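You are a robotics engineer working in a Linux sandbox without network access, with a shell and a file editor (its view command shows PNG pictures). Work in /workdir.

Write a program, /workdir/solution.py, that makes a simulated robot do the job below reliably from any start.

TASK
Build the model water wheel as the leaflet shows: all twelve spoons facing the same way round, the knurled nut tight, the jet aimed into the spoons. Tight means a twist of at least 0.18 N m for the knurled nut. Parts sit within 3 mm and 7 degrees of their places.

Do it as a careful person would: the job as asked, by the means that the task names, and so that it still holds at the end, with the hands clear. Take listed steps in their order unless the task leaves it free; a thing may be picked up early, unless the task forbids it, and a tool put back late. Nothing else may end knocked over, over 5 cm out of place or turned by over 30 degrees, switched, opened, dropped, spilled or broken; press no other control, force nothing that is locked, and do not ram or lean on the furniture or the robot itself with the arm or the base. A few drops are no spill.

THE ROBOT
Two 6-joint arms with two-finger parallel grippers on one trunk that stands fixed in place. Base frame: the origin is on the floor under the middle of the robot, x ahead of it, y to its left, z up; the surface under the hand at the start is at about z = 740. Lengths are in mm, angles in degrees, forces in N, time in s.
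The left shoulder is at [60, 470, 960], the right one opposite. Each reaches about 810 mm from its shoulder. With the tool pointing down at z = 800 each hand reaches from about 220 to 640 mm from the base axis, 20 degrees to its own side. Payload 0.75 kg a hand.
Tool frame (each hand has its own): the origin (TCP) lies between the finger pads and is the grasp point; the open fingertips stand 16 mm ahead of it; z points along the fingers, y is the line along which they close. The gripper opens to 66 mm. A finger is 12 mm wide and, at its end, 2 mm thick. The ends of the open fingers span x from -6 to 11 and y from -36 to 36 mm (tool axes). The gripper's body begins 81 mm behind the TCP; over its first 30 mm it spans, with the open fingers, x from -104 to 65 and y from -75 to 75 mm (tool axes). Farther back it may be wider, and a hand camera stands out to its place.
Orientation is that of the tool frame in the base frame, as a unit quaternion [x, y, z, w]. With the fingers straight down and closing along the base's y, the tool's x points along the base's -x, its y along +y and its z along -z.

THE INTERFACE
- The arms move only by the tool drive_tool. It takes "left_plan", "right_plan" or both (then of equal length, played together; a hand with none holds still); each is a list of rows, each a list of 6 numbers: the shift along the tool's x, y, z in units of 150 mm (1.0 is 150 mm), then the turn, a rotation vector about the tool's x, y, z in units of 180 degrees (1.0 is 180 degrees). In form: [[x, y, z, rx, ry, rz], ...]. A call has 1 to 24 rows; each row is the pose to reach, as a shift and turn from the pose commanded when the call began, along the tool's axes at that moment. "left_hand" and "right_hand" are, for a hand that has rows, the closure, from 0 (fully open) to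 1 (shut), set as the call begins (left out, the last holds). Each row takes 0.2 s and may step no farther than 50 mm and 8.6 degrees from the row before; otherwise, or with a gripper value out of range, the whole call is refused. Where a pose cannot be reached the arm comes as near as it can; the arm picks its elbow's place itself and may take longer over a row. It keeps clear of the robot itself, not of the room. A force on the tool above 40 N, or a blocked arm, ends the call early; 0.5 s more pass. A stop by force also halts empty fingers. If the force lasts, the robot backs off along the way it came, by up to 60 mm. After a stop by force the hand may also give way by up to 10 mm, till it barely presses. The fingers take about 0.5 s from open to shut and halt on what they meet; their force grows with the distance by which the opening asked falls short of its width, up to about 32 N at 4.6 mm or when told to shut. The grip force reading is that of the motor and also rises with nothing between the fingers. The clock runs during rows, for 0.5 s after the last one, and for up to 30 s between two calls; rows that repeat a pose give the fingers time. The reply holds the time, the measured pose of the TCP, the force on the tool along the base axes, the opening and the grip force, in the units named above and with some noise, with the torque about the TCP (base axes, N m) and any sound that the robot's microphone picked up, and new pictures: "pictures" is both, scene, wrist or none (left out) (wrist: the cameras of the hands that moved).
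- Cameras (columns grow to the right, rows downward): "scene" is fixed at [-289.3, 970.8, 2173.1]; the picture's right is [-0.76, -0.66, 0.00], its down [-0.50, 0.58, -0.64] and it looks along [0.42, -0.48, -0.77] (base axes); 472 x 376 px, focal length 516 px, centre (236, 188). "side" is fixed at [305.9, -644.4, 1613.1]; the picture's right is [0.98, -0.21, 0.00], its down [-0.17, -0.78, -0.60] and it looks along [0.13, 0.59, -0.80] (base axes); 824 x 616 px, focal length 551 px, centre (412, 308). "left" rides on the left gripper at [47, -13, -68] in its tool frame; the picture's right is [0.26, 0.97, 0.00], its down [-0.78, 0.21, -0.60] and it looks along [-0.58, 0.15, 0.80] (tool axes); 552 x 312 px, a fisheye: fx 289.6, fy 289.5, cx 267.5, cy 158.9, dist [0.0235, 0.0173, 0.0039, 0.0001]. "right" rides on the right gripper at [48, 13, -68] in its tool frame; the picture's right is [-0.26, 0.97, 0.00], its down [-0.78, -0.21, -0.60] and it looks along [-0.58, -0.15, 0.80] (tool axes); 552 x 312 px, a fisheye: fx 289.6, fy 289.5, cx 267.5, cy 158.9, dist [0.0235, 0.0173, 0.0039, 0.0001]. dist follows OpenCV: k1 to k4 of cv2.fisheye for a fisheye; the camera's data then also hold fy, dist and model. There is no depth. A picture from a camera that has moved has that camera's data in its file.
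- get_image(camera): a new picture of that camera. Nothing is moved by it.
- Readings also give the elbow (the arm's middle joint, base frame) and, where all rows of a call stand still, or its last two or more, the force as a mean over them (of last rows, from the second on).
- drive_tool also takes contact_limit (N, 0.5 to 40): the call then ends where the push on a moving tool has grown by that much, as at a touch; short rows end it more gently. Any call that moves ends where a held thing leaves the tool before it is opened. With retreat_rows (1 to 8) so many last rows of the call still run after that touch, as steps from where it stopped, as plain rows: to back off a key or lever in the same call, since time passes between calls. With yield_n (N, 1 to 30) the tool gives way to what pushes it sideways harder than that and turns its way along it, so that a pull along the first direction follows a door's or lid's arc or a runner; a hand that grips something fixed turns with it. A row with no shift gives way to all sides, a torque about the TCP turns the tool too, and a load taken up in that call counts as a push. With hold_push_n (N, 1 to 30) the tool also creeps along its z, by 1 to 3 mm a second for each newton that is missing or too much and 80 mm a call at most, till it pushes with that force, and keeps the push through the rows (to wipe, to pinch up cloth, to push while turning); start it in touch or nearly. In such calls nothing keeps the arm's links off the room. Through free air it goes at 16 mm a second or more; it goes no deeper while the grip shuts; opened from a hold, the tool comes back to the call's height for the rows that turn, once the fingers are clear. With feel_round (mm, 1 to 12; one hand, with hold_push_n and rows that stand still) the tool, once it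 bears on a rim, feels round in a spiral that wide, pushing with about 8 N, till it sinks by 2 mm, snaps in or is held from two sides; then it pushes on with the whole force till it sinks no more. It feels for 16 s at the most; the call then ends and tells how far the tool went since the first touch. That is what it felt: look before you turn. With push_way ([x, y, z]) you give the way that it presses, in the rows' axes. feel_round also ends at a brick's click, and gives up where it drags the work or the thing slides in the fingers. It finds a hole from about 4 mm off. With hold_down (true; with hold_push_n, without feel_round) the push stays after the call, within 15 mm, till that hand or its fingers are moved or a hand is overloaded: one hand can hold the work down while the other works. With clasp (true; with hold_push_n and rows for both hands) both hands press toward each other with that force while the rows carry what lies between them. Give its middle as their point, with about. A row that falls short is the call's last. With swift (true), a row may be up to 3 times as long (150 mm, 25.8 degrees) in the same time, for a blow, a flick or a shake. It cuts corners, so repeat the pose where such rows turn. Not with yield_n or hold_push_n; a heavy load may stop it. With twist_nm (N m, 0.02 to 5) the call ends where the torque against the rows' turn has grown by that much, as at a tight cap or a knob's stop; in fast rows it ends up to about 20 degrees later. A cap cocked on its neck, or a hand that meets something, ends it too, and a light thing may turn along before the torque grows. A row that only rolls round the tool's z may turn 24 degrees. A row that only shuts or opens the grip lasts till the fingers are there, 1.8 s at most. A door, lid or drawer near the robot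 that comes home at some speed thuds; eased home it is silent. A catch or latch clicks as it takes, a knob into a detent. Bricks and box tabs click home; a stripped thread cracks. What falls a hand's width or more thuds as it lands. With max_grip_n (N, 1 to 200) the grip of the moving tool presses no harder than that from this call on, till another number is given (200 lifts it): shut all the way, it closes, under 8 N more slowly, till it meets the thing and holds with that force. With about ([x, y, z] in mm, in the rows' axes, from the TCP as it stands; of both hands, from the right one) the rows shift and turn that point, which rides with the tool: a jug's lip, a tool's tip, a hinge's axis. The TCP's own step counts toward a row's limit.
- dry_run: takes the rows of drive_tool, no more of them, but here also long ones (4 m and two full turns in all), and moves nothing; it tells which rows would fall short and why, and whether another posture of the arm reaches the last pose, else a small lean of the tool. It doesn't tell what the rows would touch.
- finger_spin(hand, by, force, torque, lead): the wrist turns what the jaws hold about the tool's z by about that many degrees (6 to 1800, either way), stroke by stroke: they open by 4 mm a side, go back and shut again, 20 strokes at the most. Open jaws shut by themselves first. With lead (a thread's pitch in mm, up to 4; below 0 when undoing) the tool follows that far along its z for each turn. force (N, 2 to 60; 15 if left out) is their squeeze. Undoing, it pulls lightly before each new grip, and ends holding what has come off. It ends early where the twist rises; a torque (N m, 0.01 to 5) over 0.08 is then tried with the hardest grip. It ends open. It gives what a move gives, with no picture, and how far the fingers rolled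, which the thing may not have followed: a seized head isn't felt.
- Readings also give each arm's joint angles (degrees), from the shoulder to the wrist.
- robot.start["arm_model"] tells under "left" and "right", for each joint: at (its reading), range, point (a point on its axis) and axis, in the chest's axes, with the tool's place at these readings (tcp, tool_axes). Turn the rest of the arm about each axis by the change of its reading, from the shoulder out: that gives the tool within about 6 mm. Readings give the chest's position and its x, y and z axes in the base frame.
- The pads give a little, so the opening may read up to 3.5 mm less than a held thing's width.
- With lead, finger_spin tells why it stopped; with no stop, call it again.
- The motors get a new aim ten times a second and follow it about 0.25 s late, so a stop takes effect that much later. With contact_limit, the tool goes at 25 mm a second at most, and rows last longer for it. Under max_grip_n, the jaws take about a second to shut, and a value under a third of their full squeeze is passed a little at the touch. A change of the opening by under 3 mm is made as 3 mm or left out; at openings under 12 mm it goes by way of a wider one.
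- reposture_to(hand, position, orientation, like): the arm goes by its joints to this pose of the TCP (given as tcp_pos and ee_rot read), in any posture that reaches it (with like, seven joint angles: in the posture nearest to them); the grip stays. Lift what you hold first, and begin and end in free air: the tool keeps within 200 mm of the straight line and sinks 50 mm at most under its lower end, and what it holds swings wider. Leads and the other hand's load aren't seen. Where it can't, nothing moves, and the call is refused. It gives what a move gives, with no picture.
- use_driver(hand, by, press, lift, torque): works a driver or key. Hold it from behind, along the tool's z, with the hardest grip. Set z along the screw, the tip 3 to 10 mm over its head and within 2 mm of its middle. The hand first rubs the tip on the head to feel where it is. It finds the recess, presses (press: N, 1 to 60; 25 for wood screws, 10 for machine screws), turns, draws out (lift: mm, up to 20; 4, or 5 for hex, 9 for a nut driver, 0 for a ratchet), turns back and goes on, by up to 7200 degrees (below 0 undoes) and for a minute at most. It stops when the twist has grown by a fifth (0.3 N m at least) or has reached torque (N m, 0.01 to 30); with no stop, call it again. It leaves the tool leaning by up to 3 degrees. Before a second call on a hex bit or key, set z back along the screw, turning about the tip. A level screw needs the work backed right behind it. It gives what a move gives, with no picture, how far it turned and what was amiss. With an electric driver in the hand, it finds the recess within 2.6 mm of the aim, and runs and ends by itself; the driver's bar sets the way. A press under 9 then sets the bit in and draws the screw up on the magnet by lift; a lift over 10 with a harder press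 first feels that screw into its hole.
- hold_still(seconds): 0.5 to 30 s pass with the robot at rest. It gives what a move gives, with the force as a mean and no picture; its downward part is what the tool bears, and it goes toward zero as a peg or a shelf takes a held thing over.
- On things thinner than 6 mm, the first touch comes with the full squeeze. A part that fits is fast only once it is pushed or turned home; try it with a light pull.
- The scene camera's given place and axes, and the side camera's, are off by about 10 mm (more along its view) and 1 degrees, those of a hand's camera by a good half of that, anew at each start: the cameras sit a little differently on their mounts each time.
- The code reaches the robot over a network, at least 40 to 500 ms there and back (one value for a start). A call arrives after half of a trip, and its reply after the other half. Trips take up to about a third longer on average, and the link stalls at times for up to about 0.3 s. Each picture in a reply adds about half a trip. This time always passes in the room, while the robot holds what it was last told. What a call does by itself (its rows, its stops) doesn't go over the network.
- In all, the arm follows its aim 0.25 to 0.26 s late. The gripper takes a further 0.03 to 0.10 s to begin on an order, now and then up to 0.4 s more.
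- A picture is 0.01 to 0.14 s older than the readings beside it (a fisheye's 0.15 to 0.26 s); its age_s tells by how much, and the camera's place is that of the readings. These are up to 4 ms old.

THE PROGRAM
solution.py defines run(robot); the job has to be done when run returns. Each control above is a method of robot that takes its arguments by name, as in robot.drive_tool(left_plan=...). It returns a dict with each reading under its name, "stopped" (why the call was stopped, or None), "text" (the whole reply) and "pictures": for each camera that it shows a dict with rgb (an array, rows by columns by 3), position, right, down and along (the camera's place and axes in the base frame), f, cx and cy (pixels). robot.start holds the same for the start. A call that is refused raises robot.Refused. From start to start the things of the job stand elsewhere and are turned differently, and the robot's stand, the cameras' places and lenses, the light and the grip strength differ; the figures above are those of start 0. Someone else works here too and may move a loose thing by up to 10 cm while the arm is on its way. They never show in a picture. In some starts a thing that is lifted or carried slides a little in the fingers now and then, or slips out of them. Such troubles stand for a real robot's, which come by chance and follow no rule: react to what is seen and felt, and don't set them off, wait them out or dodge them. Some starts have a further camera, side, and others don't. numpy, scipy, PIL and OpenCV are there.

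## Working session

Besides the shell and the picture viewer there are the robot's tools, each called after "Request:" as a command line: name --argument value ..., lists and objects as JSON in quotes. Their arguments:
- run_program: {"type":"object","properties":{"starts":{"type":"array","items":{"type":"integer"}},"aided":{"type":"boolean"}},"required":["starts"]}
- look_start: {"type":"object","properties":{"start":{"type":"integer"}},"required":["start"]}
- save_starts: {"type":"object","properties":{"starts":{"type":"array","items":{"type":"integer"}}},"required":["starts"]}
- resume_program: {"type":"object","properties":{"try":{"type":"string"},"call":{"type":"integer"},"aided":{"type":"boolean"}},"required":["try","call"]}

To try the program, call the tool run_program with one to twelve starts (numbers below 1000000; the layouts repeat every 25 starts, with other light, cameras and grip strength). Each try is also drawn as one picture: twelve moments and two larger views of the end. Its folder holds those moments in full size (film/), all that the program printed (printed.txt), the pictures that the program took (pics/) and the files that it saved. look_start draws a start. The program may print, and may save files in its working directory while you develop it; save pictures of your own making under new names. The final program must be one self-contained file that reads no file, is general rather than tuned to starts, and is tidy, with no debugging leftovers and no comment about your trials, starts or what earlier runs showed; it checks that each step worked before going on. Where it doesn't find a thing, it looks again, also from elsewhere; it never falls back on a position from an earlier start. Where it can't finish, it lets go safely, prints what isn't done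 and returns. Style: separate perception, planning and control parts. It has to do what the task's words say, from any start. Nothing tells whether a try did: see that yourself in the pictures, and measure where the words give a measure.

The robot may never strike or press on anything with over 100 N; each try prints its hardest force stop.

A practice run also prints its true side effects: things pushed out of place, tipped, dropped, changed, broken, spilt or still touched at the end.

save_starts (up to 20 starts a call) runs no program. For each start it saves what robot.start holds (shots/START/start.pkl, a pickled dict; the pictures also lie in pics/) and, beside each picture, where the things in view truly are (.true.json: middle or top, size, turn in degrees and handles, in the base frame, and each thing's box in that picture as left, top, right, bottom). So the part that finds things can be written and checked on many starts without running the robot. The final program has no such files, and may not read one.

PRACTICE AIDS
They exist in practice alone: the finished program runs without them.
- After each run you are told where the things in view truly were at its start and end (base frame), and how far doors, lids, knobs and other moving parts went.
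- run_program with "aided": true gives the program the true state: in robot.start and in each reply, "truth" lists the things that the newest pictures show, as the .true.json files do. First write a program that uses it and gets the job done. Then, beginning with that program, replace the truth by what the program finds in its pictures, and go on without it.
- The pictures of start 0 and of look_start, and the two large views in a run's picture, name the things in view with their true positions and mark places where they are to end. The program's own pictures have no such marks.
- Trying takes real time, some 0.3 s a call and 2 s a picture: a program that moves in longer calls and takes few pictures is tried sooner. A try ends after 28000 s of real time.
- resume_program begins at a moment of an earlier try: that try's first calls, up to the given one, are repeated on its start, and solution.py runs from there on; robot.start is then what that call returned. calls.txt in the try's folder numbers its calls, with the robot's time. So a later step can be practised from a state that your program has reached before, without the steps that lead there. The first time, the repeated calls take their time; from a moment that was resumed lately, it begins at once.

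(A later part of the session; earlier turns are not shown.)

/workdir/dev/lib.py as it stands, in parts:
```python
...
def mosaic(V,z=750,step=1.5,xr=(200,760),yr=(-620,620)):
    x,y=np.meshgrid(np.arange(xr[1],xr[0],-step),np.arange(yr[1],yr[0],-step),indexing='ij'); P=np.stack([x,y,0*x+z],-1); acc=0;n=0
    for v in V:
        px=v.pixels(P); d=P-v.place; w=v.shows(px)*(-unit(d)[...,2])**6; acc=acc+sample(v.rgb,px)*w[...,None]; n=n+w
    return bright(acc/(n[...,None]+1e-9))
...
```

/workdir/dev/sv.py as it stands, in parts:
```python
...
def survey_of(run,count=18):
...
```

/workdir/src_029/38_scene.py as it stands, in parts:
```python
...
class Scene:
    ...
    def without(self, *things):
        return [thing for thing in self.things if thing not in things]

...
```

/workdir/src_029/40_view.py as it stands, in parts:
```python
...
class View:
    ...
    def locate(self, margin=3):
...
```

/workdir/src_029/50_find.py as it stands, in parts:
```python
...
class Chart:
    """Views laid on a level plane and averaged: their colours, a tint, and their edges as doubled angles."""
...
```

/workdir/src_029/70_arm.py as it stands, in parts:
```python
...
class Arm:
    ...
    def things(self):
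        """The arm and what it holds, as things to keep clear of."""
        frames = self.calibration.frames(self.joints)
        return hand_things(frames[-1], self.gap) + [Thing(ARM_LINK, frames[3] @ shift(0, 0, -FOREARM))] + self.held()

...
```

View /workdir/v/b.png

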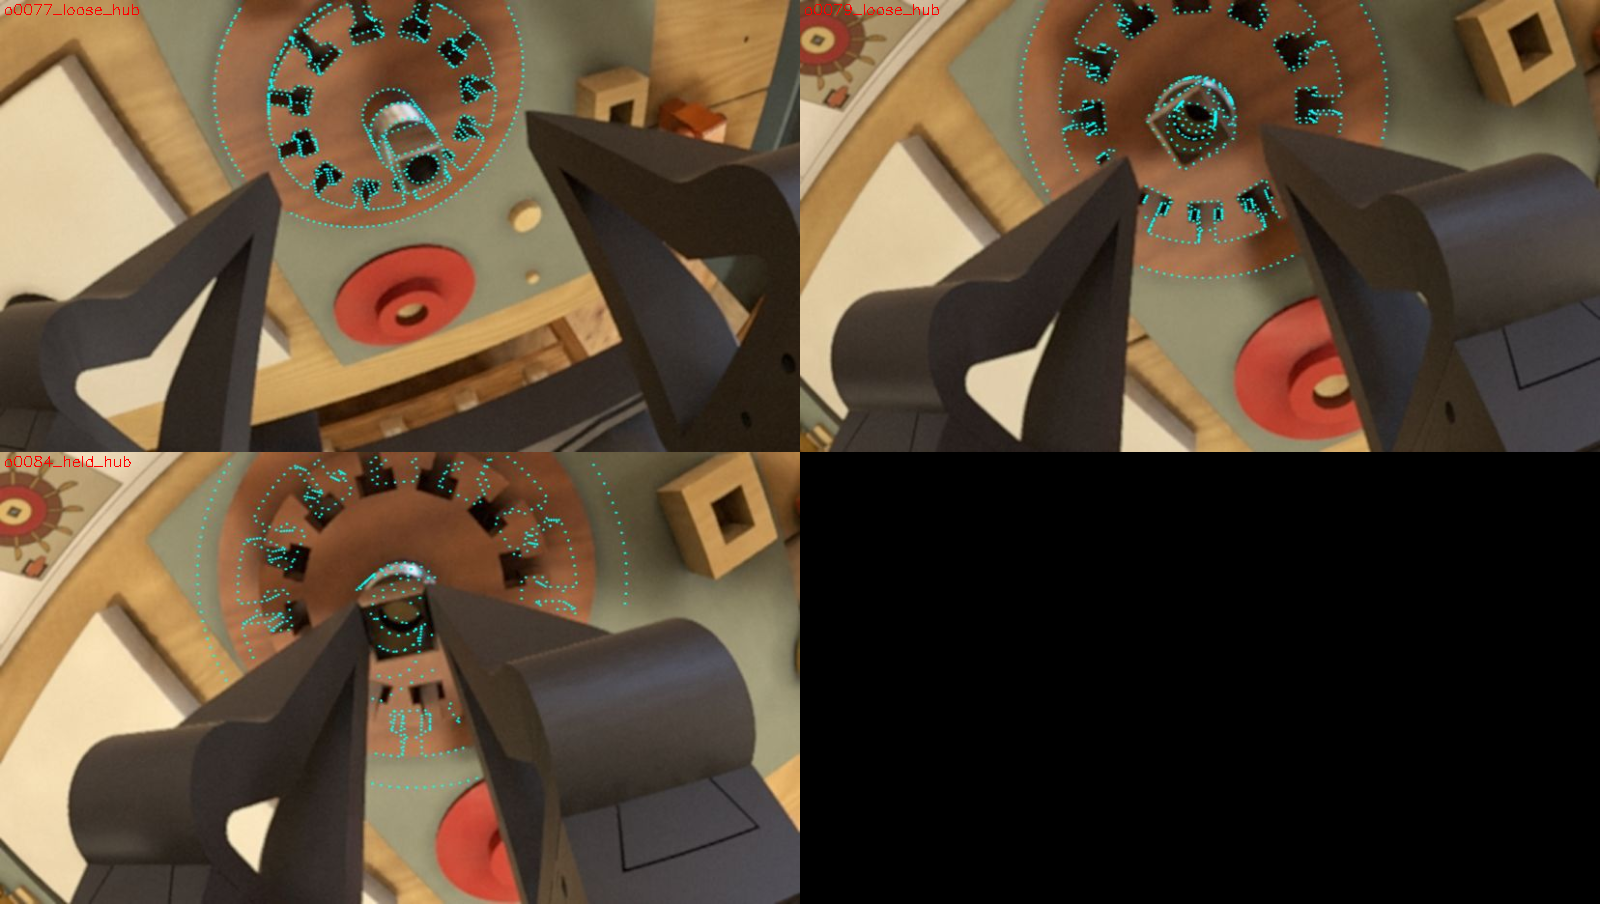

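View /workdir/runs/029_start66/film.png

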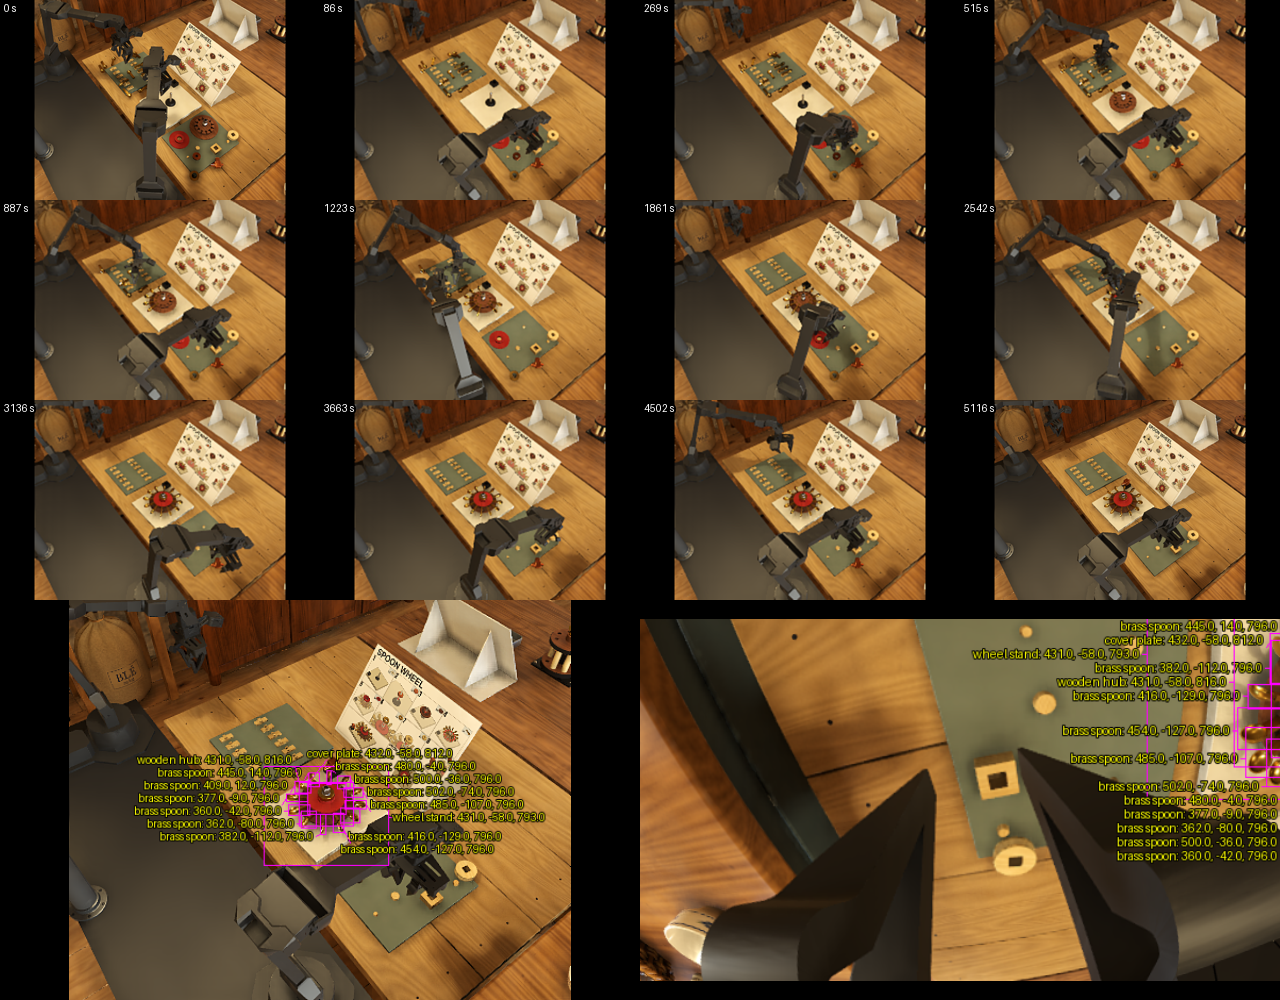

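```bash
cd /workdir && cat src/50_find.py src/40_view.py
```

```text
# ----------------------------------------------------------------------------------------------------------------
# Perception: finding things
# ----------------------------------------------------------------------------------------------------------------

GOOD_MERIT, FAIR_MERIT = 0.8, 0.66
HOME_SD = np.array([1.5, 1, 1, 1.5, 1.5, 1.5])


def ramp(values, low, high):
    return np.clip((values - low) / (high - low), 0, 1)


def glare(colours):
    return 0.6 * ramp(colours[..., 0], 0.35, 0.55)


def brass(colours):
    return np.maximum(ramp(colours[..., 2], 0.02, 0.16) * ramp(colours[..., 1], 0.55, 0.35), glare(colours))


def copper(colours):
    return np.maximum(ramp(colours[..., 1], 0.15, 0.4) * ramp(colours[..., 2], -0.3, -0.15), 0.7 * glare(colours))


def red_paint(colours):
    return ramp(colours[..., 1], 0.35, 0.7) * ramp(colours[..., 2], 0.0, -0.15)


def dark_wood(colours):
    return ramp(colours[..., 1], 0.0, 0.15) * ramp(colours[..., 1], 0.7, 0.5) * ramp(colours[..., 2], 0.05, -0.05)


def pale_wood(colours):
    light, red, yellow = np.moveaxis(colours, -1, 0)
    return (ramp(red, -0.02, -0.12) * ramp(red, -0.45, -0.35) * ramp(light, -0.45, -0.15)
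            * ramp(yellow, -0.3, -0.22) * ramp(yellow, 0.08, 0.0))


def turned(poses, step, span=360):
    return [rz(yaw) @ pose for pose in poses for yaw in range(0, span, step)]


def leaning(angle):
    return [rz(yaw) @ rx(angle) @ rz(-yaw) for yaw in range(0, 360, 45)]


# How a shape is told: its colour, the heights of its middle, the ways it may lie, and the turns that look alike.
Looks = namedtuple('Looks', 'tint heights rests twins')
RING_RESTS = [rx(0), *leaning(25), *turned([rx(90)], 20, 180)]
LOOKS = {
    HUB: Looks(dark_wood, (19, 31), turned([rx(0)], 5, 30), turned([rx(0)], 30, 90)),
    COVER: Looks(red_paint, (6, 16), [rx(0), *leaning(15)], [rx(0), turn_about(8 * UP, rx(180))]),
    WASHER: Looks(copper, (8, 13, 18, 25), RING_RESTS, [rx(0)]),
    NOZZLE: Looks(copper, (18, 29, 40, 51), turned([rx(90), rx(-90), *[ry(a) for a in range(0, 360, 30)]], 20),
                  [turn_about(15 * UP, turn) for turn in (rx(90), rx(-90), *turned([rx(0), rx(180)], 90))]),
    PULLEY: Looks(pale_wood, (18, 23, 28, 35), RING_RESTS, turned([rx(0)], 22, 80)),
    SPOON: Looks(brass, (7, 13, 19, 25, 31), turned([rx(-90), rx(0), rx(180)], 10), [rx(a) for a in (0, 90, 180, 270)]),
    NUT: Looks(brass, (12, 17, 22, 29), RING_RESTS, [rx(0)])}


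class Chart:
    """Views laid on a level plane and averaged: their colours, a tint, and their edges as doubled angles."""

    def __init__(self, views, z, bounds, cell, tint=None):
        (x0, y0), (x1, y1) = bounds
        self.points = np.moveaxis(np.mgrid[x0:x1:cell, y0:y1:cell, z:z + 1][..., 0], 0, -1).astype(np.float32)
        self.cell = cell
        sums = np.zeros(self.points.shape[:2] + (7,), np.float32)
        for view in views:
            reach = 1.5 * (view.place[2] - z)
            first, last = (np.maximum((view.place[:2] + r - bounds[0]) / cell, 0).astype(int) for r in (-reach, reach))
            window = slice(first[0], last[0]), slice(first[1], last[1])
            points = self.points[window]
            if min(points.shape[:2]) < 5:
                continue
            pixels = view.pixels(points)
            weight = cv2.erode(sample(view.free, pixels, cv2.INTER_NEAREST), np.ones((5, 5)))
            if weight.any():
                weight = weight * np.square(np.square(unit(points - view.place)[..., 2]))
                colours = view.colours(sample(cv2.GaussianBlur(view.rgb, (0, 0), 0.45 * cell), pixels))
                gx, gy = (cv2.Sobel(colours, -1, 1 - a, a, scale=1 / 8) for a in (1, 0))
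                edges = np.dstack([dot(gx, gx) - dot(gy, gy), 2 * dot(gx, gy)])
                edges /= np.hypot(edges[..., :1], edges[..., 1:]) + 0.05 ** 2
                layers = [colours, edges, tint(colours) if tint else 0 * weight, np.ones_like(weight)]
                sums[window] += np.dstack(layers) * weight[..., None]
        self.seen = sums[..., 6] > 0.1
        self.colours = sums[..., :3] / (sums[..., 6:] + 1e-6)
        self.layers = cv2.split(sums[..., 3:6] / (sums[..., 6:] + 0.1))


def stencil(shape, pose, cell, half):
    """What a shape looks like from above, to go with the layers of a chart."""
    ids, across = shape.edges(apply(inverse(pose), 2000 * UP))
    outline, (ax, ay, _) = apply(pose, shape.points[ids]), (across @ pose[:3, :3].T).T
    kernels = []
    for points, values in ((outline, ax * ax - ay * ay), (outline, 2 * ax * ay), (apply(pose, shape.skin), 0.6)):
        kernel = np.zeros((2 * half + 1,) * 2, np.float32)
        np.add.at(kernel, tuple(np.round(points[:, :2] / cell).astype(int).T + half), values)
        kernels.append(cv2.GaussianBlur(kernel, (3, 3), 0.6) / len(points))
    return kernels


def proposals(charts, shape, rests, count, apart):
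    """The best places for a shape in any of these orientations; no two are both near and turned alike."""
    found, cell, (rows, cols) = [], charts[0].cell, charts[0].seen.shape
    half = int(shape.radius / cell) + 2
    size = [fft.next_fast_len(max(length, half + 1) + half, True) for length in (rows, cols)]
    spectra = fft.rfft2([chart.layers for chart in charts], size)
    for rest in rests:
        centred = rest @ shift(-shape.centre)
        product = spectra * fft.rfft2(stencil(shape, centred, cell, half), size).conj()
        scores = np.roll(fft.irfft2(product.sum(1), size), half, (1, 2))[:, :rows, :cols]
        best = scores.max(0)
        peaks = np.argwhere(best == cv2.dilate(best, np.ones((int(2 * apart / cell) + 1,) * 2)))
        for x, y in peaks[np.argsort(-best[tuple(peaks.T)])[:count]]:
            found.append((best[x, y], Thing(shape, shift(charts[scores[:, x, y].argmax()].points[x, y]) @ centred)))
    kept = []
    for score, thing in sorted(found, key=lambda item: -item[0]):
        near = [other for _, other in kept if np.linalg.norm((thing.centre - other.centre)[:2]) < apart]
        if not any(alike(thing, other) for other in near):
            kept.append((score, thing))
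            if len(kept) == count:
                break
    return kept


def alike(a, b):
    """Whether two things of one shape are turned much the same way."""
    axes = (0, 2) if a.shape is NOZZLE else (0,)
    return all(angle_between(a.pose[:3, axis], b.pose[:3, axis]) < 35 for axis in axes)


def best_views(views, point, count):
    """Those views that show a point best."""
    around = point + 20 * np.array([[1, 0, 0], [-1, 0, 0], [0, 1, 0], [0, -1, 0], [0, 0, 0]])
    merits = [view.shows(view.pixels(around)).mean() ** 2 * (view.place - point)[2]
              / np.square(view.place - point).sum() for view in views]
    return [views[k] for k in np.argsort(merits)[::-1][:count] if merits[k] > 0]


def edge_support(views, thing, others, slack):
    traces = trace_all(views, thing, others, 300)
    return np.concatenate([[0.0]] + [support(view, trace, slack) for view, trace in traces])


def edge_share(views, thing, others=(), slack=1.0):
    """How much of a thing's edges the views bear out."""
    values = edge_support(views, thing, others, slack)
    return values.sum() / (len(values) + 10)


def tint_share(views, thing, tint, others):
    """How much of a thing has a colour in the views."""
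    points, values = apply(thing.pose, thing.shape.outline), [[0.0]]
    for view in views:
        pixels = view.pixels(points + 0.1 * (thing.centre - points))
        seen = view.shows(pixels) & unhidden(view, thing, points, [*others, *thing.pieces()])
        values.append(tint(view.colours(sample(view.rgb, pixels)[None]))[0, seen])
    return np.concatenate(values).mean()


def merit(views, thing, others=(), slack=1.0):
    tint = tint_share(views, thing, LOOKS[thing.shape].tint, others) if thing.shape in LOOKS else 0.7
    return edge_share(views, thing, others, slack) + 0.4 * tint


def overlap(thing, others):
    """How much of a thing lies in the space that other parts take."""
    parts = [other for other in others if other.shape in LOOKS]
    return (distances_to(parts, apply(thing.pose, thing.shape.inner)) < 1.0).mean()


def is_new(thing, others):
    """Whether a thing has its own space, and is not one of the others seen at a wrong depth."""
    near = [other for other in others if np.linalg.norm(other.centre - thing.centre) < 18]
    doubled = any(other.shape is thing.shape and alike(thing, other) for other in near)
    return overlap(thing, others) < 0.15 and not doubled


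def unrest(thing, others):
    """What speaks against a loose thing's pose: it hangs in the air, is sunk in, or is a spoon on its bowl's rim."""
    points = apply(thing.pose, thing.shape.skin)
    gap = min(points[:, 2].min() - TABLE, distances_to(others, points).min())
    return 0.025 * np.clip(max(gap - 3, -gap - 1.5), 0, 8) + 0.04 * (thing.shape is SPOON and thing.pose[2, 1] > 0.8)


def find_landmark(views, shape, bounds):
    """The rack, the tray or the stand, flat on the table."""
    chart = Chart(views, TABLE + (19 if shape is STAND else MAT), np.array(bounds), 4.0)
    found = []
    for _, guess in proposals([chart], shape, turned([rx(0)], 3, 180), 3, 20):
        near = best_views(views, guess.centre, 8)
        for yaw in (0, 90, 180, 270):
            pose = shift(*guess.centre[:2], TABLE) @ rz(heading(guess.pose[:2, 0]) + yaw)
            thing = align(near, Thing(shape, pose), FLAT_SD, (7, 5, 3), pivot=pose, most=250)
            found.append((edge_share(near, thing, slack=2.0), thing))
    return max(found, key=lambda item: item[0])[1]


def find_leaflet(views, rack, tray):
    """The leaflet, which leans behind the gap between the mats."""
    guess = Thing(LEAFLET, shift(195, 0, 0) @ shift((rack.place + tray.place) / 2))
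    near = [view for y in (-200, 0, 200) for view in best_views(views, guess.place + [0, y, 20], 4)]
    moves = level_moves(guess.place, range(-36, 37, 6), range(-72, 73, 6), range(-12, 13, 2))
    pose = moves[edge_scores(near, guess, moves).argmax()] @ guess.pose
    return align(near, guess.at(pose), FLAT_SD, (5, 3, 2), pivot=pose)


def settle(views, guess, others):
    """The best fit near a guess, among the ways of lying that look alike from above."""
    near, sd = best_views(views, guess.centre, 6), np.array([8, 8, 8, 15, 15, 15])
    tries = [align(near[:4], guess.at(guess.pose @ twin), sd, (6, 4, 2.4), most=120)
             for twin in LOOKS[guess.shape].twins]
    tries = sorted(tries, key=lambda thing: 0.5 * unrest(thing, others) - merit(near[:4], thing, slack=1.5))[:2]
    tries = [align(near, thing, sd, (2.4, 1.5, 1.2), others, most=200) for thing in tries]
    for thing in tries:
        thing.merit = merit(near, thing, others) - unrest(thing, others)
    return best_of(tries)


def best_of(things):
    return max(things, key=lambda thing: thing.merit)


def at_home(views, shape, scene, bounds):
    """Fits for things of a shape at the free places, within bounds, where the kit keeps them."""
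    fits = []
    for guess in [Thing(shape, mat.pose @ pose) for mat in scene.things for pose in HOMES.get((shape, mat.shape), ())]:
        if (np.clip(guess.centre[:2], *bounds) == guess.centre[:2]).all() and overlap(guess, scene.things) < 0.3:
            near = best_views(views, guess.centre, 6)
            fits.append(align(near, guess, HOME_SD, (2.4, 1.5, 1.2), scene.things, most=200))
            fits[-1].merit = merit(near, fits[-1], scene.things)
    return fits


def windows(views, shape, scene, known, bounds, raised):
    """Parts of the table that have the colour of a shape and are not taken by a known thing; the likeliest first."""
    looks = LOOKS[shape]
    charts = [Chart(views, TABLE + raised + looks.heights[end], bounds, 4.0, looks.tint) for end in (0, -1)]
    tint = np.maximum(*(chart.layers[2] for chart in charts)) * (scene.off_leaflet(charts[0].points) > -15)
    for thing in known:
        if thing.shape in LOOKS and not (raised and thing.shape in (HUB, COVER)):
            cells = np.round((apply(thing.pose, thing.shape.outline)[:, 1::-1] - bounds[0, ::-1]) / 4).astype(np.int32)
            cv2.fillConvexPoly(tint, cv2.convexHull(cells), 0)
    size = int(min(shape.radius, 50) / 5) | 1
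    tint = cv2.blur(tint, (size, size))
    labels, _ = ndimage.label(cv2.dilate(np.uint8(tint > 0.22), np.ones((size, size))))
    margin = np.array([[-0.8], [0.8]]) * shape.radius
    return [bounds[0] + 4 * np.array([[x.start, y.start], [x.stop, y.stop]]) + margin
            for x, y in sorted(ndimage.find_objects(labels), key=lambda box: -tint[box].max())]


def find(views, shape, scene, count=1, bounds=None, raised=0.0):
    """Up to so many things of a shape that the scene does not have yet. They may lie raised above the table."""
    looks, known, found = LOOKS[shape], scene.things, []
    bounds = scene.bounds if bounds is None else np.clip(bounds, *scene.bounds)
    fits = at_home(views, shape, scene, bounds)
    while len(found) < count:
        wanted, guesses, tried = count - len(found), [], 0
        for window in windows(views, shape, scene, known + found, bounds, raised)[:wanted + 4]:
            charts = [Chart(views, TABLE + raised + height, window, 2.0, looks.tint) for height in looks.heights]
            guesses += proposals(charts, shape, looks.rests, 2 * wanted + 8, 12)
        for _, guess in sorted(guesses, key=lambda item: -item[0]):
            good = [thing for thing in fits if thing.merit > GOOD_MERIT + 0.03]
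            if tried < 2 * wanted + 8 and overlap(guess, known + found + good) < 0.3:
                fits.append(settle(views, guess, known + found))
                tried += 1
        for thing in sorted(fits, key=lambda fit: -fit.merit):
            if thing.merit > FAIR_MERIT and len(found) < count and is_new(thing, known + found):
                found.append(thing)
        if len(found) == count - wanted:
            break
        fits = []
    return found
# ----------------------------------------------------------------------------------------------------------------
# Perception: pictures, and models laid over them
# ----------------------------------------------------------------------------------------------------------------

FAINT = 0.025
Trace = namedtuple('Trace', 'ids points across pixels steps')
Match = namedtuple('Match', 'slopes offsets weights')


class Calibration:
    """How an arm and its camera truly lie, given what is read.

    The errors are those of the six joints, a step of the shoulder, and a step of the camera on its mount. wood is
    the table's colour as this camera sees it.
    """

    SD = np.r_[0.8, 0.8, 0.8, 3, 2.5, 3, 4, 4, 4, 0.4, 0.4, 0.05, 5, 5, 5, 0.6, 0.6, 0.6]
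    GIVE = np.array([0, 0, -0.04, -0.2, -0.28, 0])

    def __init__(self, side, mount):
        self.side, self.mount, self.errors = side, mount, np.zeros(18)
        self.wood = np.zeros(3, np.float32)

    @property
    def base(self):
        return turn_about(SHOULDERS[self.side], nudge(self.errors[6:12]))

    @property
    def eye(self):
        """The camera's pose in the tool's frame."""
        return self.mount @ nudge(self.errors[12:])

    def frames(self, joints):
        bent = joints + self.errors[:6] + self.GIVE * weight_torques(self.side, joints)
        return self.base @ joint_frames(self.side, bent)

    def tool(self, joints):
        return self.frames(joints)[-1]

    def rough_joints(self, poses):
        """The readings at which the tool is at these poses, without the give of the wrist."""
        return solve_joints(self.side, inverse(self.base) @ np.asarray(poses)) - self.errors[:6]

    def joints(self, pose):
        rough = self.rough_joints(pose)
        return rough - self.GIVE * weight_torques(self.side, rough)

    def slopes(self, joints):
        """The step of the camera (in the base frame) for each of the errors."""
        frames = self.frames(joints)
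        turns = [adjoint(frame)[:, 3 + axis] for frame, axis in zip(frames, JOINT_AXES)]
        return np.c_[np.transpose(turns), adjoint(shift(SHOULDERS[self.side])), adjoint(frames[-1] @ self.eye)]


class View:
    """A picture of a hand's camera. free marks where its own fingers are not; blinds are things held before it."""

    def __init__(self, picture, calibration, joints, gap):
        self.rgb = np.ascontiguousarray(picture['rgb'][..., :3])
        self.focal = np.array([picture['f'], picture['fy']])
        self.middle = np.array([picture['cx'], picture['cy']])
        self.lens = np.array(picture['dist'])
        self.calibration, self.joints, self.gap = calibration, joints, gap
        self.tensors, self.blinds = {}, []
        self.locate()

    @property
    def place(self):
        return self.pose[:3, 3]

    def locate(self, margin=3):
        self.tool = self.calibration.tool(self.joints)
        self.pose = self.tool @ self.calibration.eye
        self.free = np.ones(self.rgb.shape[:2], np.uint8)
        for pose in finger_poses(self.gap):
            for slab in np.round(self.pixels(apply(self.tool @ pose, FINGER_SLABS))).astype(np.int32):
                cv2.fillConvexPoly(self.free, cv2.convexHull(slab), 0)
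        self.free = cv2.erode(self.free, np.ones((2 * margin + 1,) * 2), borderValue=0)

    def bend(self, angle):
        square, k = angle * angle, self.lens
        return 1 + square * (k[0] + square * (k[1] + square * (k[2] + square * k[3])))

    def pixels(self, points):
        local = (points - self.place) @ self.pose[:3, :3]
        radius = np.hypot(local[..., 0], local[..., 1]) + 1e-9
        angle = np.arctan2(radius, local[..., 2])
        return self.middle + self.focal * local[..., :2] * (angle * self.bend(angle) / radius)[..., None]

    def shows(self, pixels):
        return sample(self.free, pixels, cv2.INTER_NEAREST) > 0

    def colours(self, rgb):
        """Brightness, red over green and green over blue, as logarithms, and less those of the table's wood."""
        mix = np.array([[0.35, 0.45, 0.2], [1.6, -1.6, 0], [0, 0.8, -0.8]], np.float32)
        return cv2.transform(np.log(rgb.astype(np.float32) + 18), mix) - self.calibration.wood

    def tensor(self, blur):
        """How sharply the picture changes, and in which way (as a doubled angle)."""
        if blur not in self.tensors:
            smooth = cv2.GaussianBlur(self.colours(self.rgb), (0, 0), blur)
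            gx, gy = (cv2.Sobel(smooth, -1, a, 1 - a, scale=np.hypot(blur, 1) / 8) for a in (1, 0))
            total = np.ones((1, 3), np.float32)
            self.tensors[blur] = cv2.merge([cv2.transform(gx * gx - gy * gy, total), cv2.transform(2 * gx * gy, total)])
        return self.tensors[blur]


def sample(image, pixels, how=cv2.INTER_LINEAR):
    """The image's values at any array of pixels; zero outside."""
    flat = pixels.reshape(-1, 2).astype(np.float32)
    padded = np.zeros((len(flat) // 512 + 1, 512, 2), np.float32)
    padded.reshape(-1, 2)[:len(flat)] = flat
    values = cv2.remap(image, padded, None, how).reshape((-1,) + image.shape[2:])
    return values[:len(flat)].reshape(pixels.shape[:-1] + image.shape[2:])


def in_line(view, a, b):
    """Whether two things may overlap in a view."""
    ways = [thing.centre - view.place for thing in (a, b)]
    sizes = [np.arcsin(min(1.0, thing.shape.radius / np.linalg.norm(way))) for thing, way in zip((a, b), ways)]
    return angle_between(*ways) < np.degrees(sum(sizes))


def unhidden(view, thing, points, others):
    """Which points of a thing are not behind one of the others."""
    seen = np.ones(len(points), bool)
    for other in (*others, *view.blinds):
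        if other is not thing and seen.any() and in_line(view, thing, other):
            back = inverse(other.pose)
            seen[seen] = ~other.shape.hides(apply(back, points[seen] + 1.5 * UP), apply(back, view.place))
    return seen


def trace_edges(view, thing, others=(), most=None):
    """Where the edges of a thing should show in a view. A step is one pixel across the edge."""
    ids, across = thing.shape.edges(apply(inverse(thing.pose), view.place), most)
    points = apply(thing.pose, thing.shape.points[ids])
    pixels = view.pixels(points)
    seen = view.shows(pixels)
    seen[seen] = unhidden(view, thing, points[seen], others)
    points, pixels, across = points[seen], pixels[seen], across[seen] @ thing.pose[:3, :3].T
    reach = np.linalg.norm(points - view.place, axis=1, keepdims=True) / view.focal[0]
    return Trace(ids[seen], points, across / reach, pixels, view.pixels(points + across * reach) - pixels)


def edge_strength(view, pixels, steps, blur):
    way = unit(steps)
    tensor = sample(view.tensor(blur), pixels)
    along = tensor[..., 0] * (way[..., 0] ** 2 - way[..., 1] ** 2) + tensor[..., 1] * 2 * way[..., 0] * way[..., 1]
    return np.sqrt(np.maximum(2 * along - np.hypot(tensor[..., 0], tensor[..., 1]), 0))


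def edge_scores(views, thing, moves):
    """How well a thing's edges lie on those of the views, roughly, after each of some small moves."""
    scores = np.zeros(len(moves))
    for view in views:
        trace = trace_edges(view, thing, most=200)
        for part in np.array_split(np.arange(len(moves)), len(moves) // 1000 + 1):
            pixels = view.pixels(apply_each(moves[part], trace.points))
            strength = edge_strength(view, pixels, trace.steps, 2.0) * view.shows(pixels)
            scores[part] += (strength / (strength + 0.05)).sum(1)
    return scores


def match_edges(view, trace, spread):
    """For each traced point, the three best edges of the picture nearby; spread (pixels) is how far off it may be."""
    blur = 0.8 if spread < 2.5 else 2.0
    stride = max(0.5, blur / 2)
    count = np.ceil((2.5 * spread + 1) / stride) + 1
    offsets = np.arange(-count, count + 1) * stride
    pixels = trace.pixels[:, None] + trace.steps[:, None] * offsets[:, None]
    strength = edge_strength(view, pixels, trace.steps[:, None], blur)
    left, here, right = strength[:, :-2], strength[:, 1:-1], strength[:, 2:]
    peaks = here * ((here > left) & (here >= right) & view.shows(pixels[:, 1:-1]))
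    best = np.argsort(-peaks, axis=1)[:, :3]
    left, here, right, peaks = (np.take_along_axis(a, best, 1) for a in (left, here, right, peaks))
    fine = np.clip(0.5 * (right - left) / np.maximum(2 * here - left - right, 1e-6), -0.5, 0.5)
    slopes = np.c_[trace.across, np.radians(cross(trace.points, trace.across))]
    return Match(slopes, offsets[best + 1] + fine * stride, peaks ** 2 / (peaks ** 2 + FAINT ** 2))


def best_step(blocks, sd, gone, spread):
    """The change of some unknowns that lays traced points on their edges.

    A block is a match, the unknowns that bear on it, and the step in the base frame that each of them causes.
    """
    step = np.zeros(len(gone))
    blocks = [(match, columns, match.slopes @ steps) for match, columns, steps in blocks]
    for narrowing in (1.0, 0.85, 0.7, 0.6):
        matrix, pull = np.diag(1 / np.square(sd)), -gone / np.square(sd)
        for match, columns, slopes in blocks:
            misses = (match.offsets - (slopes @ step[columns])[:, None]) / (spread * narrowing)
            likely = match.weights * np.exp(-0.5 * misses ** 2)
            share = slopes.T / ((likely.sum(1) + 0.25) * (4 + spread ** 2))
            matrix[np.ix_(columns, columns)] += (share * likely.sum(1)) @ slopes
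            pull[columns] += share @ (likely * match.offsets).sum(1)
        step = np.linalg.solve(matrix, pull)
    return step


def trace_all(views, thing, others, most):
    """The traces of a thing and of its riders, each with its view."""
    pieces = thing.pieces()
    others = [other for other in others if other is not thing] + pieces
    traces = [(view, trace_edges(view, piece, others, most)) for view in views for piece in pieces]
    return [(view, trace) for view, trace in traces if len(trace.ids)]


def align(views, thing, sd, spreads, others=(), pivot=None, most=300):
    """A copy of the thing, moved till its edges lie on those of the pictures. Each spread is one round.

    sd says how far it may be off, as a step along the axes of the pivot (by default upright, at the thing's centre).
    """
    pivot = shift(thing.centre) if pivot is None else pivot
    others = [other for other in others if other is not thing]
    found, gone = thing.at(thing.pose), np.zeros(6)
    for spread in spreads:
        steps = adjoint(shift(apply(pivot, gone[:3]) - pivot[:3, 3]) @ pivot)
        blocks = [(match_edges(view, trace, spread), np.arange(6), steps)
                  for view, trace in trace_all(views, found, others, most)]
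        gone = gone + best_step(blocks, sd, gone, spread)
        found.pose = pivot @ nudge(gone) @ inverse(pivot) @ thing.pose
    return found


def support(view, trace, slack=1.0):
    """For each traced point, how clearly (0 to 1) the picture has an edge there."""
    match = match_edges(view, trace, slack)
    return (match.weights * np.exp(-0.5 * (match.offsets / slack) ** 2)).max(1)
```

```bash
cd /workdir && cat dev/lib.py dev/t50.py dev/sv.py; ls runs/029_start66/pics | head -30; cat src/30_kit.py
```

```text
import sys,glob,pickle,time,json,os
sys.path[:0]=['/workdir/dev','/workdir']
for _f in sorted(glob.glob('/workdir/src/*.py')): exec(compile(open(_f).read(),_f,'exec'))
from mont import montage
np.set_printoptions(suppress=True,linewidth=200,precision=2)
def load_survey(s):
    f=sorted(glob.glob(f'/workdir/runs/*_start{s}/survey.pkl'))[-1]; out,mounts=pickle.load(open(f,'rb'))
    C={k:Calibration(k,m) for k,m in mounts.items()}
    V=[View(o['picture'],C[o['side']],o['joints'],o['gap']) for o in out]
    return V,C,out
def bright(rgb,g=0.75): return (255*(rgb[...,::-1]/255.)**g).astype(np.uint8)
def overlay(v,things,scale=2,others=()):
    im=cv2.resize(bright(v.rgb),None,fx=scale,fy=scale,interpolation=cv2.INTER_CUBIC)
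    for t in things:
        for p in trace_edges(v,t,others).pixels: cv2.circle(im,tuple(np.round(((p+0.5)*scale-0.5)*16).astype(int)),10,(255,255,0),-1,cv2.LINE_AA,4)
    return im
def closeup(v,things,P,half,size=400,others=(),draw=True):
    z=unit(P-v.place); x=unit(np.cross(v.pose[:3,1],z)); y=np.cross(z,x); g=np.linspace(-half,half,size)
    m=v.pixels(P+g[None,:,None]*x+g[:,None,None]*y).astype(np.float32)
    im=bright(cv2.remap(v.rgb,m,None,cv2.INTER_LANCZOS4))
    for t in things if draw else ():
        d=trace_edges(v,t,others).points-v.place; d=d*(np.linalg.norm(P-v.place)/(d@z))[:,None]
        for p in (np.c_[d@x,d@y]+half)/(2*half)*(size-1): cv2.circle(im,tuple(np.round(p*16).astype(int)),12,(255,255,0),-1,cv2.LINE_AA,4)
    return im
def mosaic(V,z=750,step=1.5,xr=(200,760),yr=(-620,620)):
    x,y=np.meshgrid(np.arange(xr[1],xr[0],-step),np.arange(yr[1],yr[0],-step),indexing='ij'); P=np.stack([x,y,0*x+z],-1); acc=0;n=0
    for v in V:
        px=v.pixels(P); d=P-v.place; w=v.shows(px)*(-unit(d)[...,2])**6; acc=acc+sample(v.rgb,px)*w[...,None]; n=n+w
    return bright(acc/(n[...,None]+1e-9))
def load_cal(s):
    V,C,out=load_survey(s); e,P=pickle.load(open(f'/workdir/v/cal{s}.pkl','rb'))
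    for k in C: C[k].errors,C[k].wood=e[k]
    for v in V: v.locate()
    W=[Thing(a,p) for a,p in zip((RACK,TRAY,STAND),P)]
    T={}
    for o in out:
        for t in o['truth']: T[(t['name'],tuple(t['centre'])) if 'spoon' in t['name'] else t['name']]=t
    return V,C,W,T
SH={k.name:k for k in(RACK,TRAY,STAND,*LOOKS)}
def load_leaf(s): return Thing(LEAFLET,pickle.load(open(f'/workdir/v/leaf{s}.pkl','rb')))
def load_scene(s):
    V,C,W,T=load_cal(s); K=[Thing(SH[n],p) for n,p in pickle.load(open(f'/workdir/v/things{s}.pkl','rb'))]
    sc=Scene(); sc.furnish(*K[:3],load_leaf(s)); sc.things+=K[3:]; return V,C,sc,Planner(sc,C)
import os; os.chdir('/tmp')
from rf import *
import main; main.log=lambda *a:None
run='027_start44'
rec=list(refits(run,lambda n,t,th:t=='loose'))[-1]; n,tag,views,thing,sd,others,pivot,fd=rec; C=views[0].calibration
fs,_=index(run,'left'); V=[]
for f in fs[-3:]:
    j=json.load(open(f)); c=shift(j['position']); c[:3,:3]=Rotation.from_matrix(np.c_[j['right'],j['down'],j['along']]).as_matrix()
    j['rgb']=cv2.imread(f[:-4]+'png')[...,::-1]; V.append(View(j,C,solve_joints('left',c@inverse(C.mount)),66.0))
sc=Scene(); sc.things=others; sc.floor=TABLE; sc.middle=np.array([507.62,-39.94]); sc.leaflet=shift(700,-40,TABLE)
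old=lib.settle
def st(v,g,o):
    r=old(v,g,o); print(np.round(g.centre),np.round(g.pose[2,:3],1),'->',np.round(r.centre),np.round(r.pose[2,:3],1),round(r.merit,2),round(overlap(r,o),2)); return r
lib.settle=st
for d in ([-20,0],[-20,5],[0,0],[0,40]):
    lib.settle=old; F=find(V,SPOON,sc,1,fd.centre[:2]+d+np.array([[-140],[140]])); print([(f.centre,f.merit) for f in F])
cv2.imwrite('/workdir/v/a.png',np.vstack([overlay(v,[fd]+F,1.6,[]) for v in V]))
from main import *
def ck(run,k): return pickle.load(open(f'/workdir/runs/{run}/ck_{k}.pkl','rb'))[0]
def survey_of(run,count=18):
    job=ck(run,1); V=[]
    for side in (RIGHT,LEFT):
        C=Calibration(side,job.arms[side].calibration.mount); n=len(survey_poses(C))
        fs=sorted(glob.glob(f'/workdir/runs/{run}/pics/*_{side}.json'),key=lambda f:int(f.split('/')[-1].split('_')[0]))[1:n+1]
        for f in fs:
            j=json.load(open(f)); c=shift(j['position']); c[:3,:3]=Rotation.from_matrix(np.c_[j['right'],j['down'],j['along']]).as_matrix()
            j['rgb']=cv2.imread(f[:-4]+'png')[...,::-1]; V.append(View(j,C,solve_joints(side,c@inverse(C.mount)),66.0))
    return V,job
000_left.json
000_left.png
000_right.json
000_right.png
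000_scene.json
000_scene.png
000_side.json
000_side.png
005_right.json
005_right.png
007_right.json
007_right.png
008_right.json
008_right.png
010_right.json
010_right.png
011_right.json
011_right.png
013_right.json
013_right.png
014_right.json
014_right.png
016_right.json
016_right.png
017_right.json
017_right.png
019_right.json
019_right.png
020_right.json
020_right.png
# ----------------------------------------------------------------------------------------------------------------
# The kit
# ----------------------------------------------------------------------------------------------------------------

TABLE = 740.0
MAT = 10.0
SLOTS = 12
BOSS_TOP, AXLE_TOP, SOCKET_TOP = 33.6, 106.0, 39.0
SOCKET, HOLDER = (-93.3, 104.4), (22.3, -88.1)
CRADLES = list(itertools.product((-103.4, 26.6), range(-100, 101, 40)))
FLANGE_TOP, SLOT_FLOOR, DRUM_TOP, THREAD_TOP, HUB_TOP = 5.8, 8.3, 21.85, 52.0, 69.0
COVER_TOP, WASHER_HEIGHT, NUT_HEIGHT, PULLEY_HEIGHT, PEG_LENGTH = 16.0, 8.0, 12.0, 18.0, 18.2
THREAD_START, PITCH = 46.3, 2.0
ROOT_RADIUS, STEM_HEIGHT, STEM_WIDTH = 35.25, 13.8, 6.1
LEAFLET_WIDTH, LEAFLET_FACE = 420.0, shift(0, 0, 4) @ ry(29.5)


def rack_shape():
    solids = [block(299, 259, 0, MAT, spacing=5)]
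    for x, y in CRADLES:
        solids.append(block(43.2, 18.2, MAT, MAT + 5.7, x, y, 3))
        solids += [block(9.8, 4.4, MAT + 5.7, MAT + 12.5, x - 3.5, y + side, 3) for side in (-5.87, 5.87)]
    return Shape('rack', solids, 1.5)


def tray_shape():
    holder = prism([rectangle(40.2, 40.2, *HOLDER), rectangle(18.6, 18.6, *HOLDER)], MAT, MAT + 20)
    pegs = [tube(0, radius, MAT, MAT + height).placed(shift(x, y, 0))
            for x, y, radius, height in ((-45, -29.9, 10.4, 8.2), (-115.3, -37.8, 4.9, 6.5), (105.3, -92, 7, 8.1))]
    return Shape('tray', [block(299.7, 260, 0, MAT, spacing=5), holder, *pegs], 2.0)


def stand_shape():
    board = 19.3
    return Shape('stand', [
        block(240, 260, 0, board, spacing=5), lathe([(0, board), (30, board), (22, BOSS_TOP), (0, BOSS_TOP)]),
        lathe([(0, BOSS_TOP), (5.9, BOSS_TOP), (5.9, 100.6), (3.2, AXLE_TOP), (0, AXLE_TOP)]),
        prism([rectangle(39.4, 39.4, *SOCKET), rectangle(18.8, 18.8, *SOCKET)], board, SOCKET_TOP)], 2.0)


def hub_shape():
    drum, neck, pocket, inner, outer, bore = 52.05, 3.36, 6.28, 34.9, 42.55, 6.0
    slot = [(outer, -neck), (outer, -pocket), (inner, -pocket), (inner, pocket), (outer, pocket), (outer, neck)]
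    first = np.arcsin(neck / drum)
    rim = [(drum * np.cos(a), drum * np.sin(a)) for a in np.linspace(first, 2 * np.pi / SLOTS - first, 5)]
    outline = np.concatenate([np.array(slot + rim) @ rz(360 / SLOTS * k)[:2, :2].T for k in range(SLOTS)])
    return Shape('hub', [tube(bore, 76.3, 0, FLANGE_TOP, 3.5), tube(bore, drum, FLANGE_TOP, SLOT_FLOOR, 3.5),
                         prism([outline], SLOT_FLOOR, DRUM_TOP),
                         tube(bore, 11.8, DRUM_TOP, 37.4), tube(bore, 11.8, 37.4, THREAD_TOP),
                         prism([rectangle(16.5, 16.5), circle(bore, 18)], THREAD_TOP, HUB_TOP)], mass=0.17)


def spoon_shape():
    """Along x from the root; it stands in the wheel with z up, and its bowl opens towards -y."""
    width, length, depth, wall = 13.65, 15.8, 10.3, 1.8
    angles = np.radians(np.linspace(0, 90, 8))
    profile = np.r_[np.c_[np.sin(angles) * width, -np.cos(angles) * depth],
                    np.c_[np.sin(angles) * (width - wall), -np.cos(angles) * (depth - wall)][::-1]]
    bowl = lathe(profile, 2).placed(shift(59.5, -3.5, 0) @ np.diag([length / width, 1, 1, 1]) @ rx(90))
    half = STEM_HEIGHT / 2
    return Shape('spoon', [block(7, 12, -half, half, 3.5, spacing=1.5),
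                           block(36.4, STEM_WIDTH, -half, half, 25.2, spacing=2), bowl], 0.75, 0.045)


def pulley_shape():
    half, hole = PULLEY_HEIGHT / 2, rectangle(17.3, 17.3)
    return Shape('pulley', [prism([circle(27, 60), hole], -half, 3.5 - half),
                            prism([circle(22, 48), hole], 3.5 - half, half - 3.5),
                            prism([circle(27, 60), hole], half - 3.5, half)])


def nozzle_shape():
    """A block on a square peg; the jet leaves along x."""
    return Shape('nozzle', [block(24.1, 25, 0, 28.8, spacing=2), block(18.1, 18.1, -PEG_LENGTH, 0, spacing=2),
                            lathe([(0, 0), (10, 0), (3.8, 22.3), (0, 22.3)], 2).placed(shift(12, 0, 15.6) @ ry(90)),
                            tube(0, 5.7, 0, 13.1, 2).placed(shift(-12, 0, 15.6) @ ry(-90))])


RACK, TRAY, STAND, HUB = rack_shape(), tray_shape(), stand_shape(), hub_shape()
SPOON, PULLEY, NOZZLE = spoon_shape(), pulley_shape(), nozzle_shape()
BOWL, SQUARE = Shape('bowl', SPOON.solids[-1:], SPOON.cell), Shape('square', HUB.solids[-1:])
PADDLE = Shape('paddle', [block(24, STEM_WIDTH, -STEM_HEIGHT / 2, STEM_HEIGHT / 2, 31.4, spacing=2), *BOWL.solids])
WASHER = Shape('washer', [tube(6.2, 20, -WASHER_HEIGHT / 2, WASHER_HEIGHT / 2, 2)])
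NUT = Shape('nut', [tube(12, 22.4, -NUT_HEIGHT / 2, NUT_HEIGHT / 2, 2)])
COVER = Shape('cover', [lathe([(12, 0), (52.1, 0), (52.1, 3.8), (23.8, 3.8), (23.8, COVER_TOP), (12, COVER_TOP)])])
WHEEL = Shape('wheel', [lathe([(0, 0), (100, 2), (110.6, 15), (108, 22), (102, 27.3), (95, 28.8), (28, 26), (27, 70),
                               (0, 70)], 8)], 1.5)
LEAFLET = Shape('leaflet', [block(2, LEAFLET_WIDTH, 0, 297, 1, spacing=8).placed(LEAFLET_FACE)], 5.0)

# Where the kit keeps parts, by their shape and that of the mat.
HOMES = {(SPOON, RACK): [shift(x - 18.1, y, MAT + 14.4) for x, y in CRADLES],
         (NOZZLE, TRAY): [shift(*HOLDER, MAT + 20) @ rz(yaw) for yaw in range(0, 360, 90)]}
```

```bash
cd /workdir && cat >> dev/sv.py <<'E'
def surveyed(run):
    """survey views with the run's calibration, a scene with the landmarks only, and the things found"""
    V,job=survey_of(run)
    for v in V: v.calibration=job.arms[v.calibration.side].calibration; v.locate()
    found=[t for t in job.scene.things if t.shape in LOOKS]; job.scene.things[:]=job.scene.without(*found)
    return V,job.scene,found
E
cat > dev/t51.py <<'E'
import os; os.chdir('/tmp')
from sv import *
import main; main.log=lambda *a:None
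V,sc,found=surveyed('029_start66')
print(len(V),[(t.shape.name,t.centre) for t in sc.things],sc.bounds, [v.calibration.wood for v in V[::len(V)-1]], [v.calibration.errors for v in V[::len(V)-1]])
P=np.array([600,-400,755.])
ims=[mosaic([v for v in V if v.calibration.side==RIGHT],750,0.8,(230,720),(-620,-150))]
cv2.imwrite('/workdir/v/a.png',ims[0])
ch=Chart(V,758,np.array([[230,-620],[720,-150]]),0.8,pale_wood)
cv2.imwrite('/workdir/v/b.png',np.hstack([ims[0][:612,:587],cv2.cvtColor(np.uint8(255*ch.layers[2][::-1,::-1]),8)[:612,:587]]))
E
cd dev && export OMP_NUM_THREADS=1 OPENBLAS_NUM_THREADS=1 && python3 t51.py
```

```text
36 [('rack', array([452.61, 254.84, 751.25])), ('tray', array([ 443.61, -353.45,  755.  ])), ('stand', array([467.43, -79.21, 793.  ]))] [[ 233.11 -661.3 ]
 [ 848.11  562.7 ]] [array([5.48, 0.03, 0.39], dtype=float32), array([5.05, 0.49, 0.5 ], dtype=float32)] [array([-0.19, -0.17, -0.09, -1.24,  3.05,  0.11,  0.02, -0.62, -1.06, -0.17,  0.23, -0.  , -9.21, -4.23, -6.72, -0.21,  0.35, -0.23]), array([ 0.17, -0.37,  0.44, -2.44, -0.35,  2.77, -0.03,  0.61, -0.32,  0.02,  0.19,  0.  ,  0.74,  6.46,  1.04, -0.3 , -0.33,  0.88])]
```

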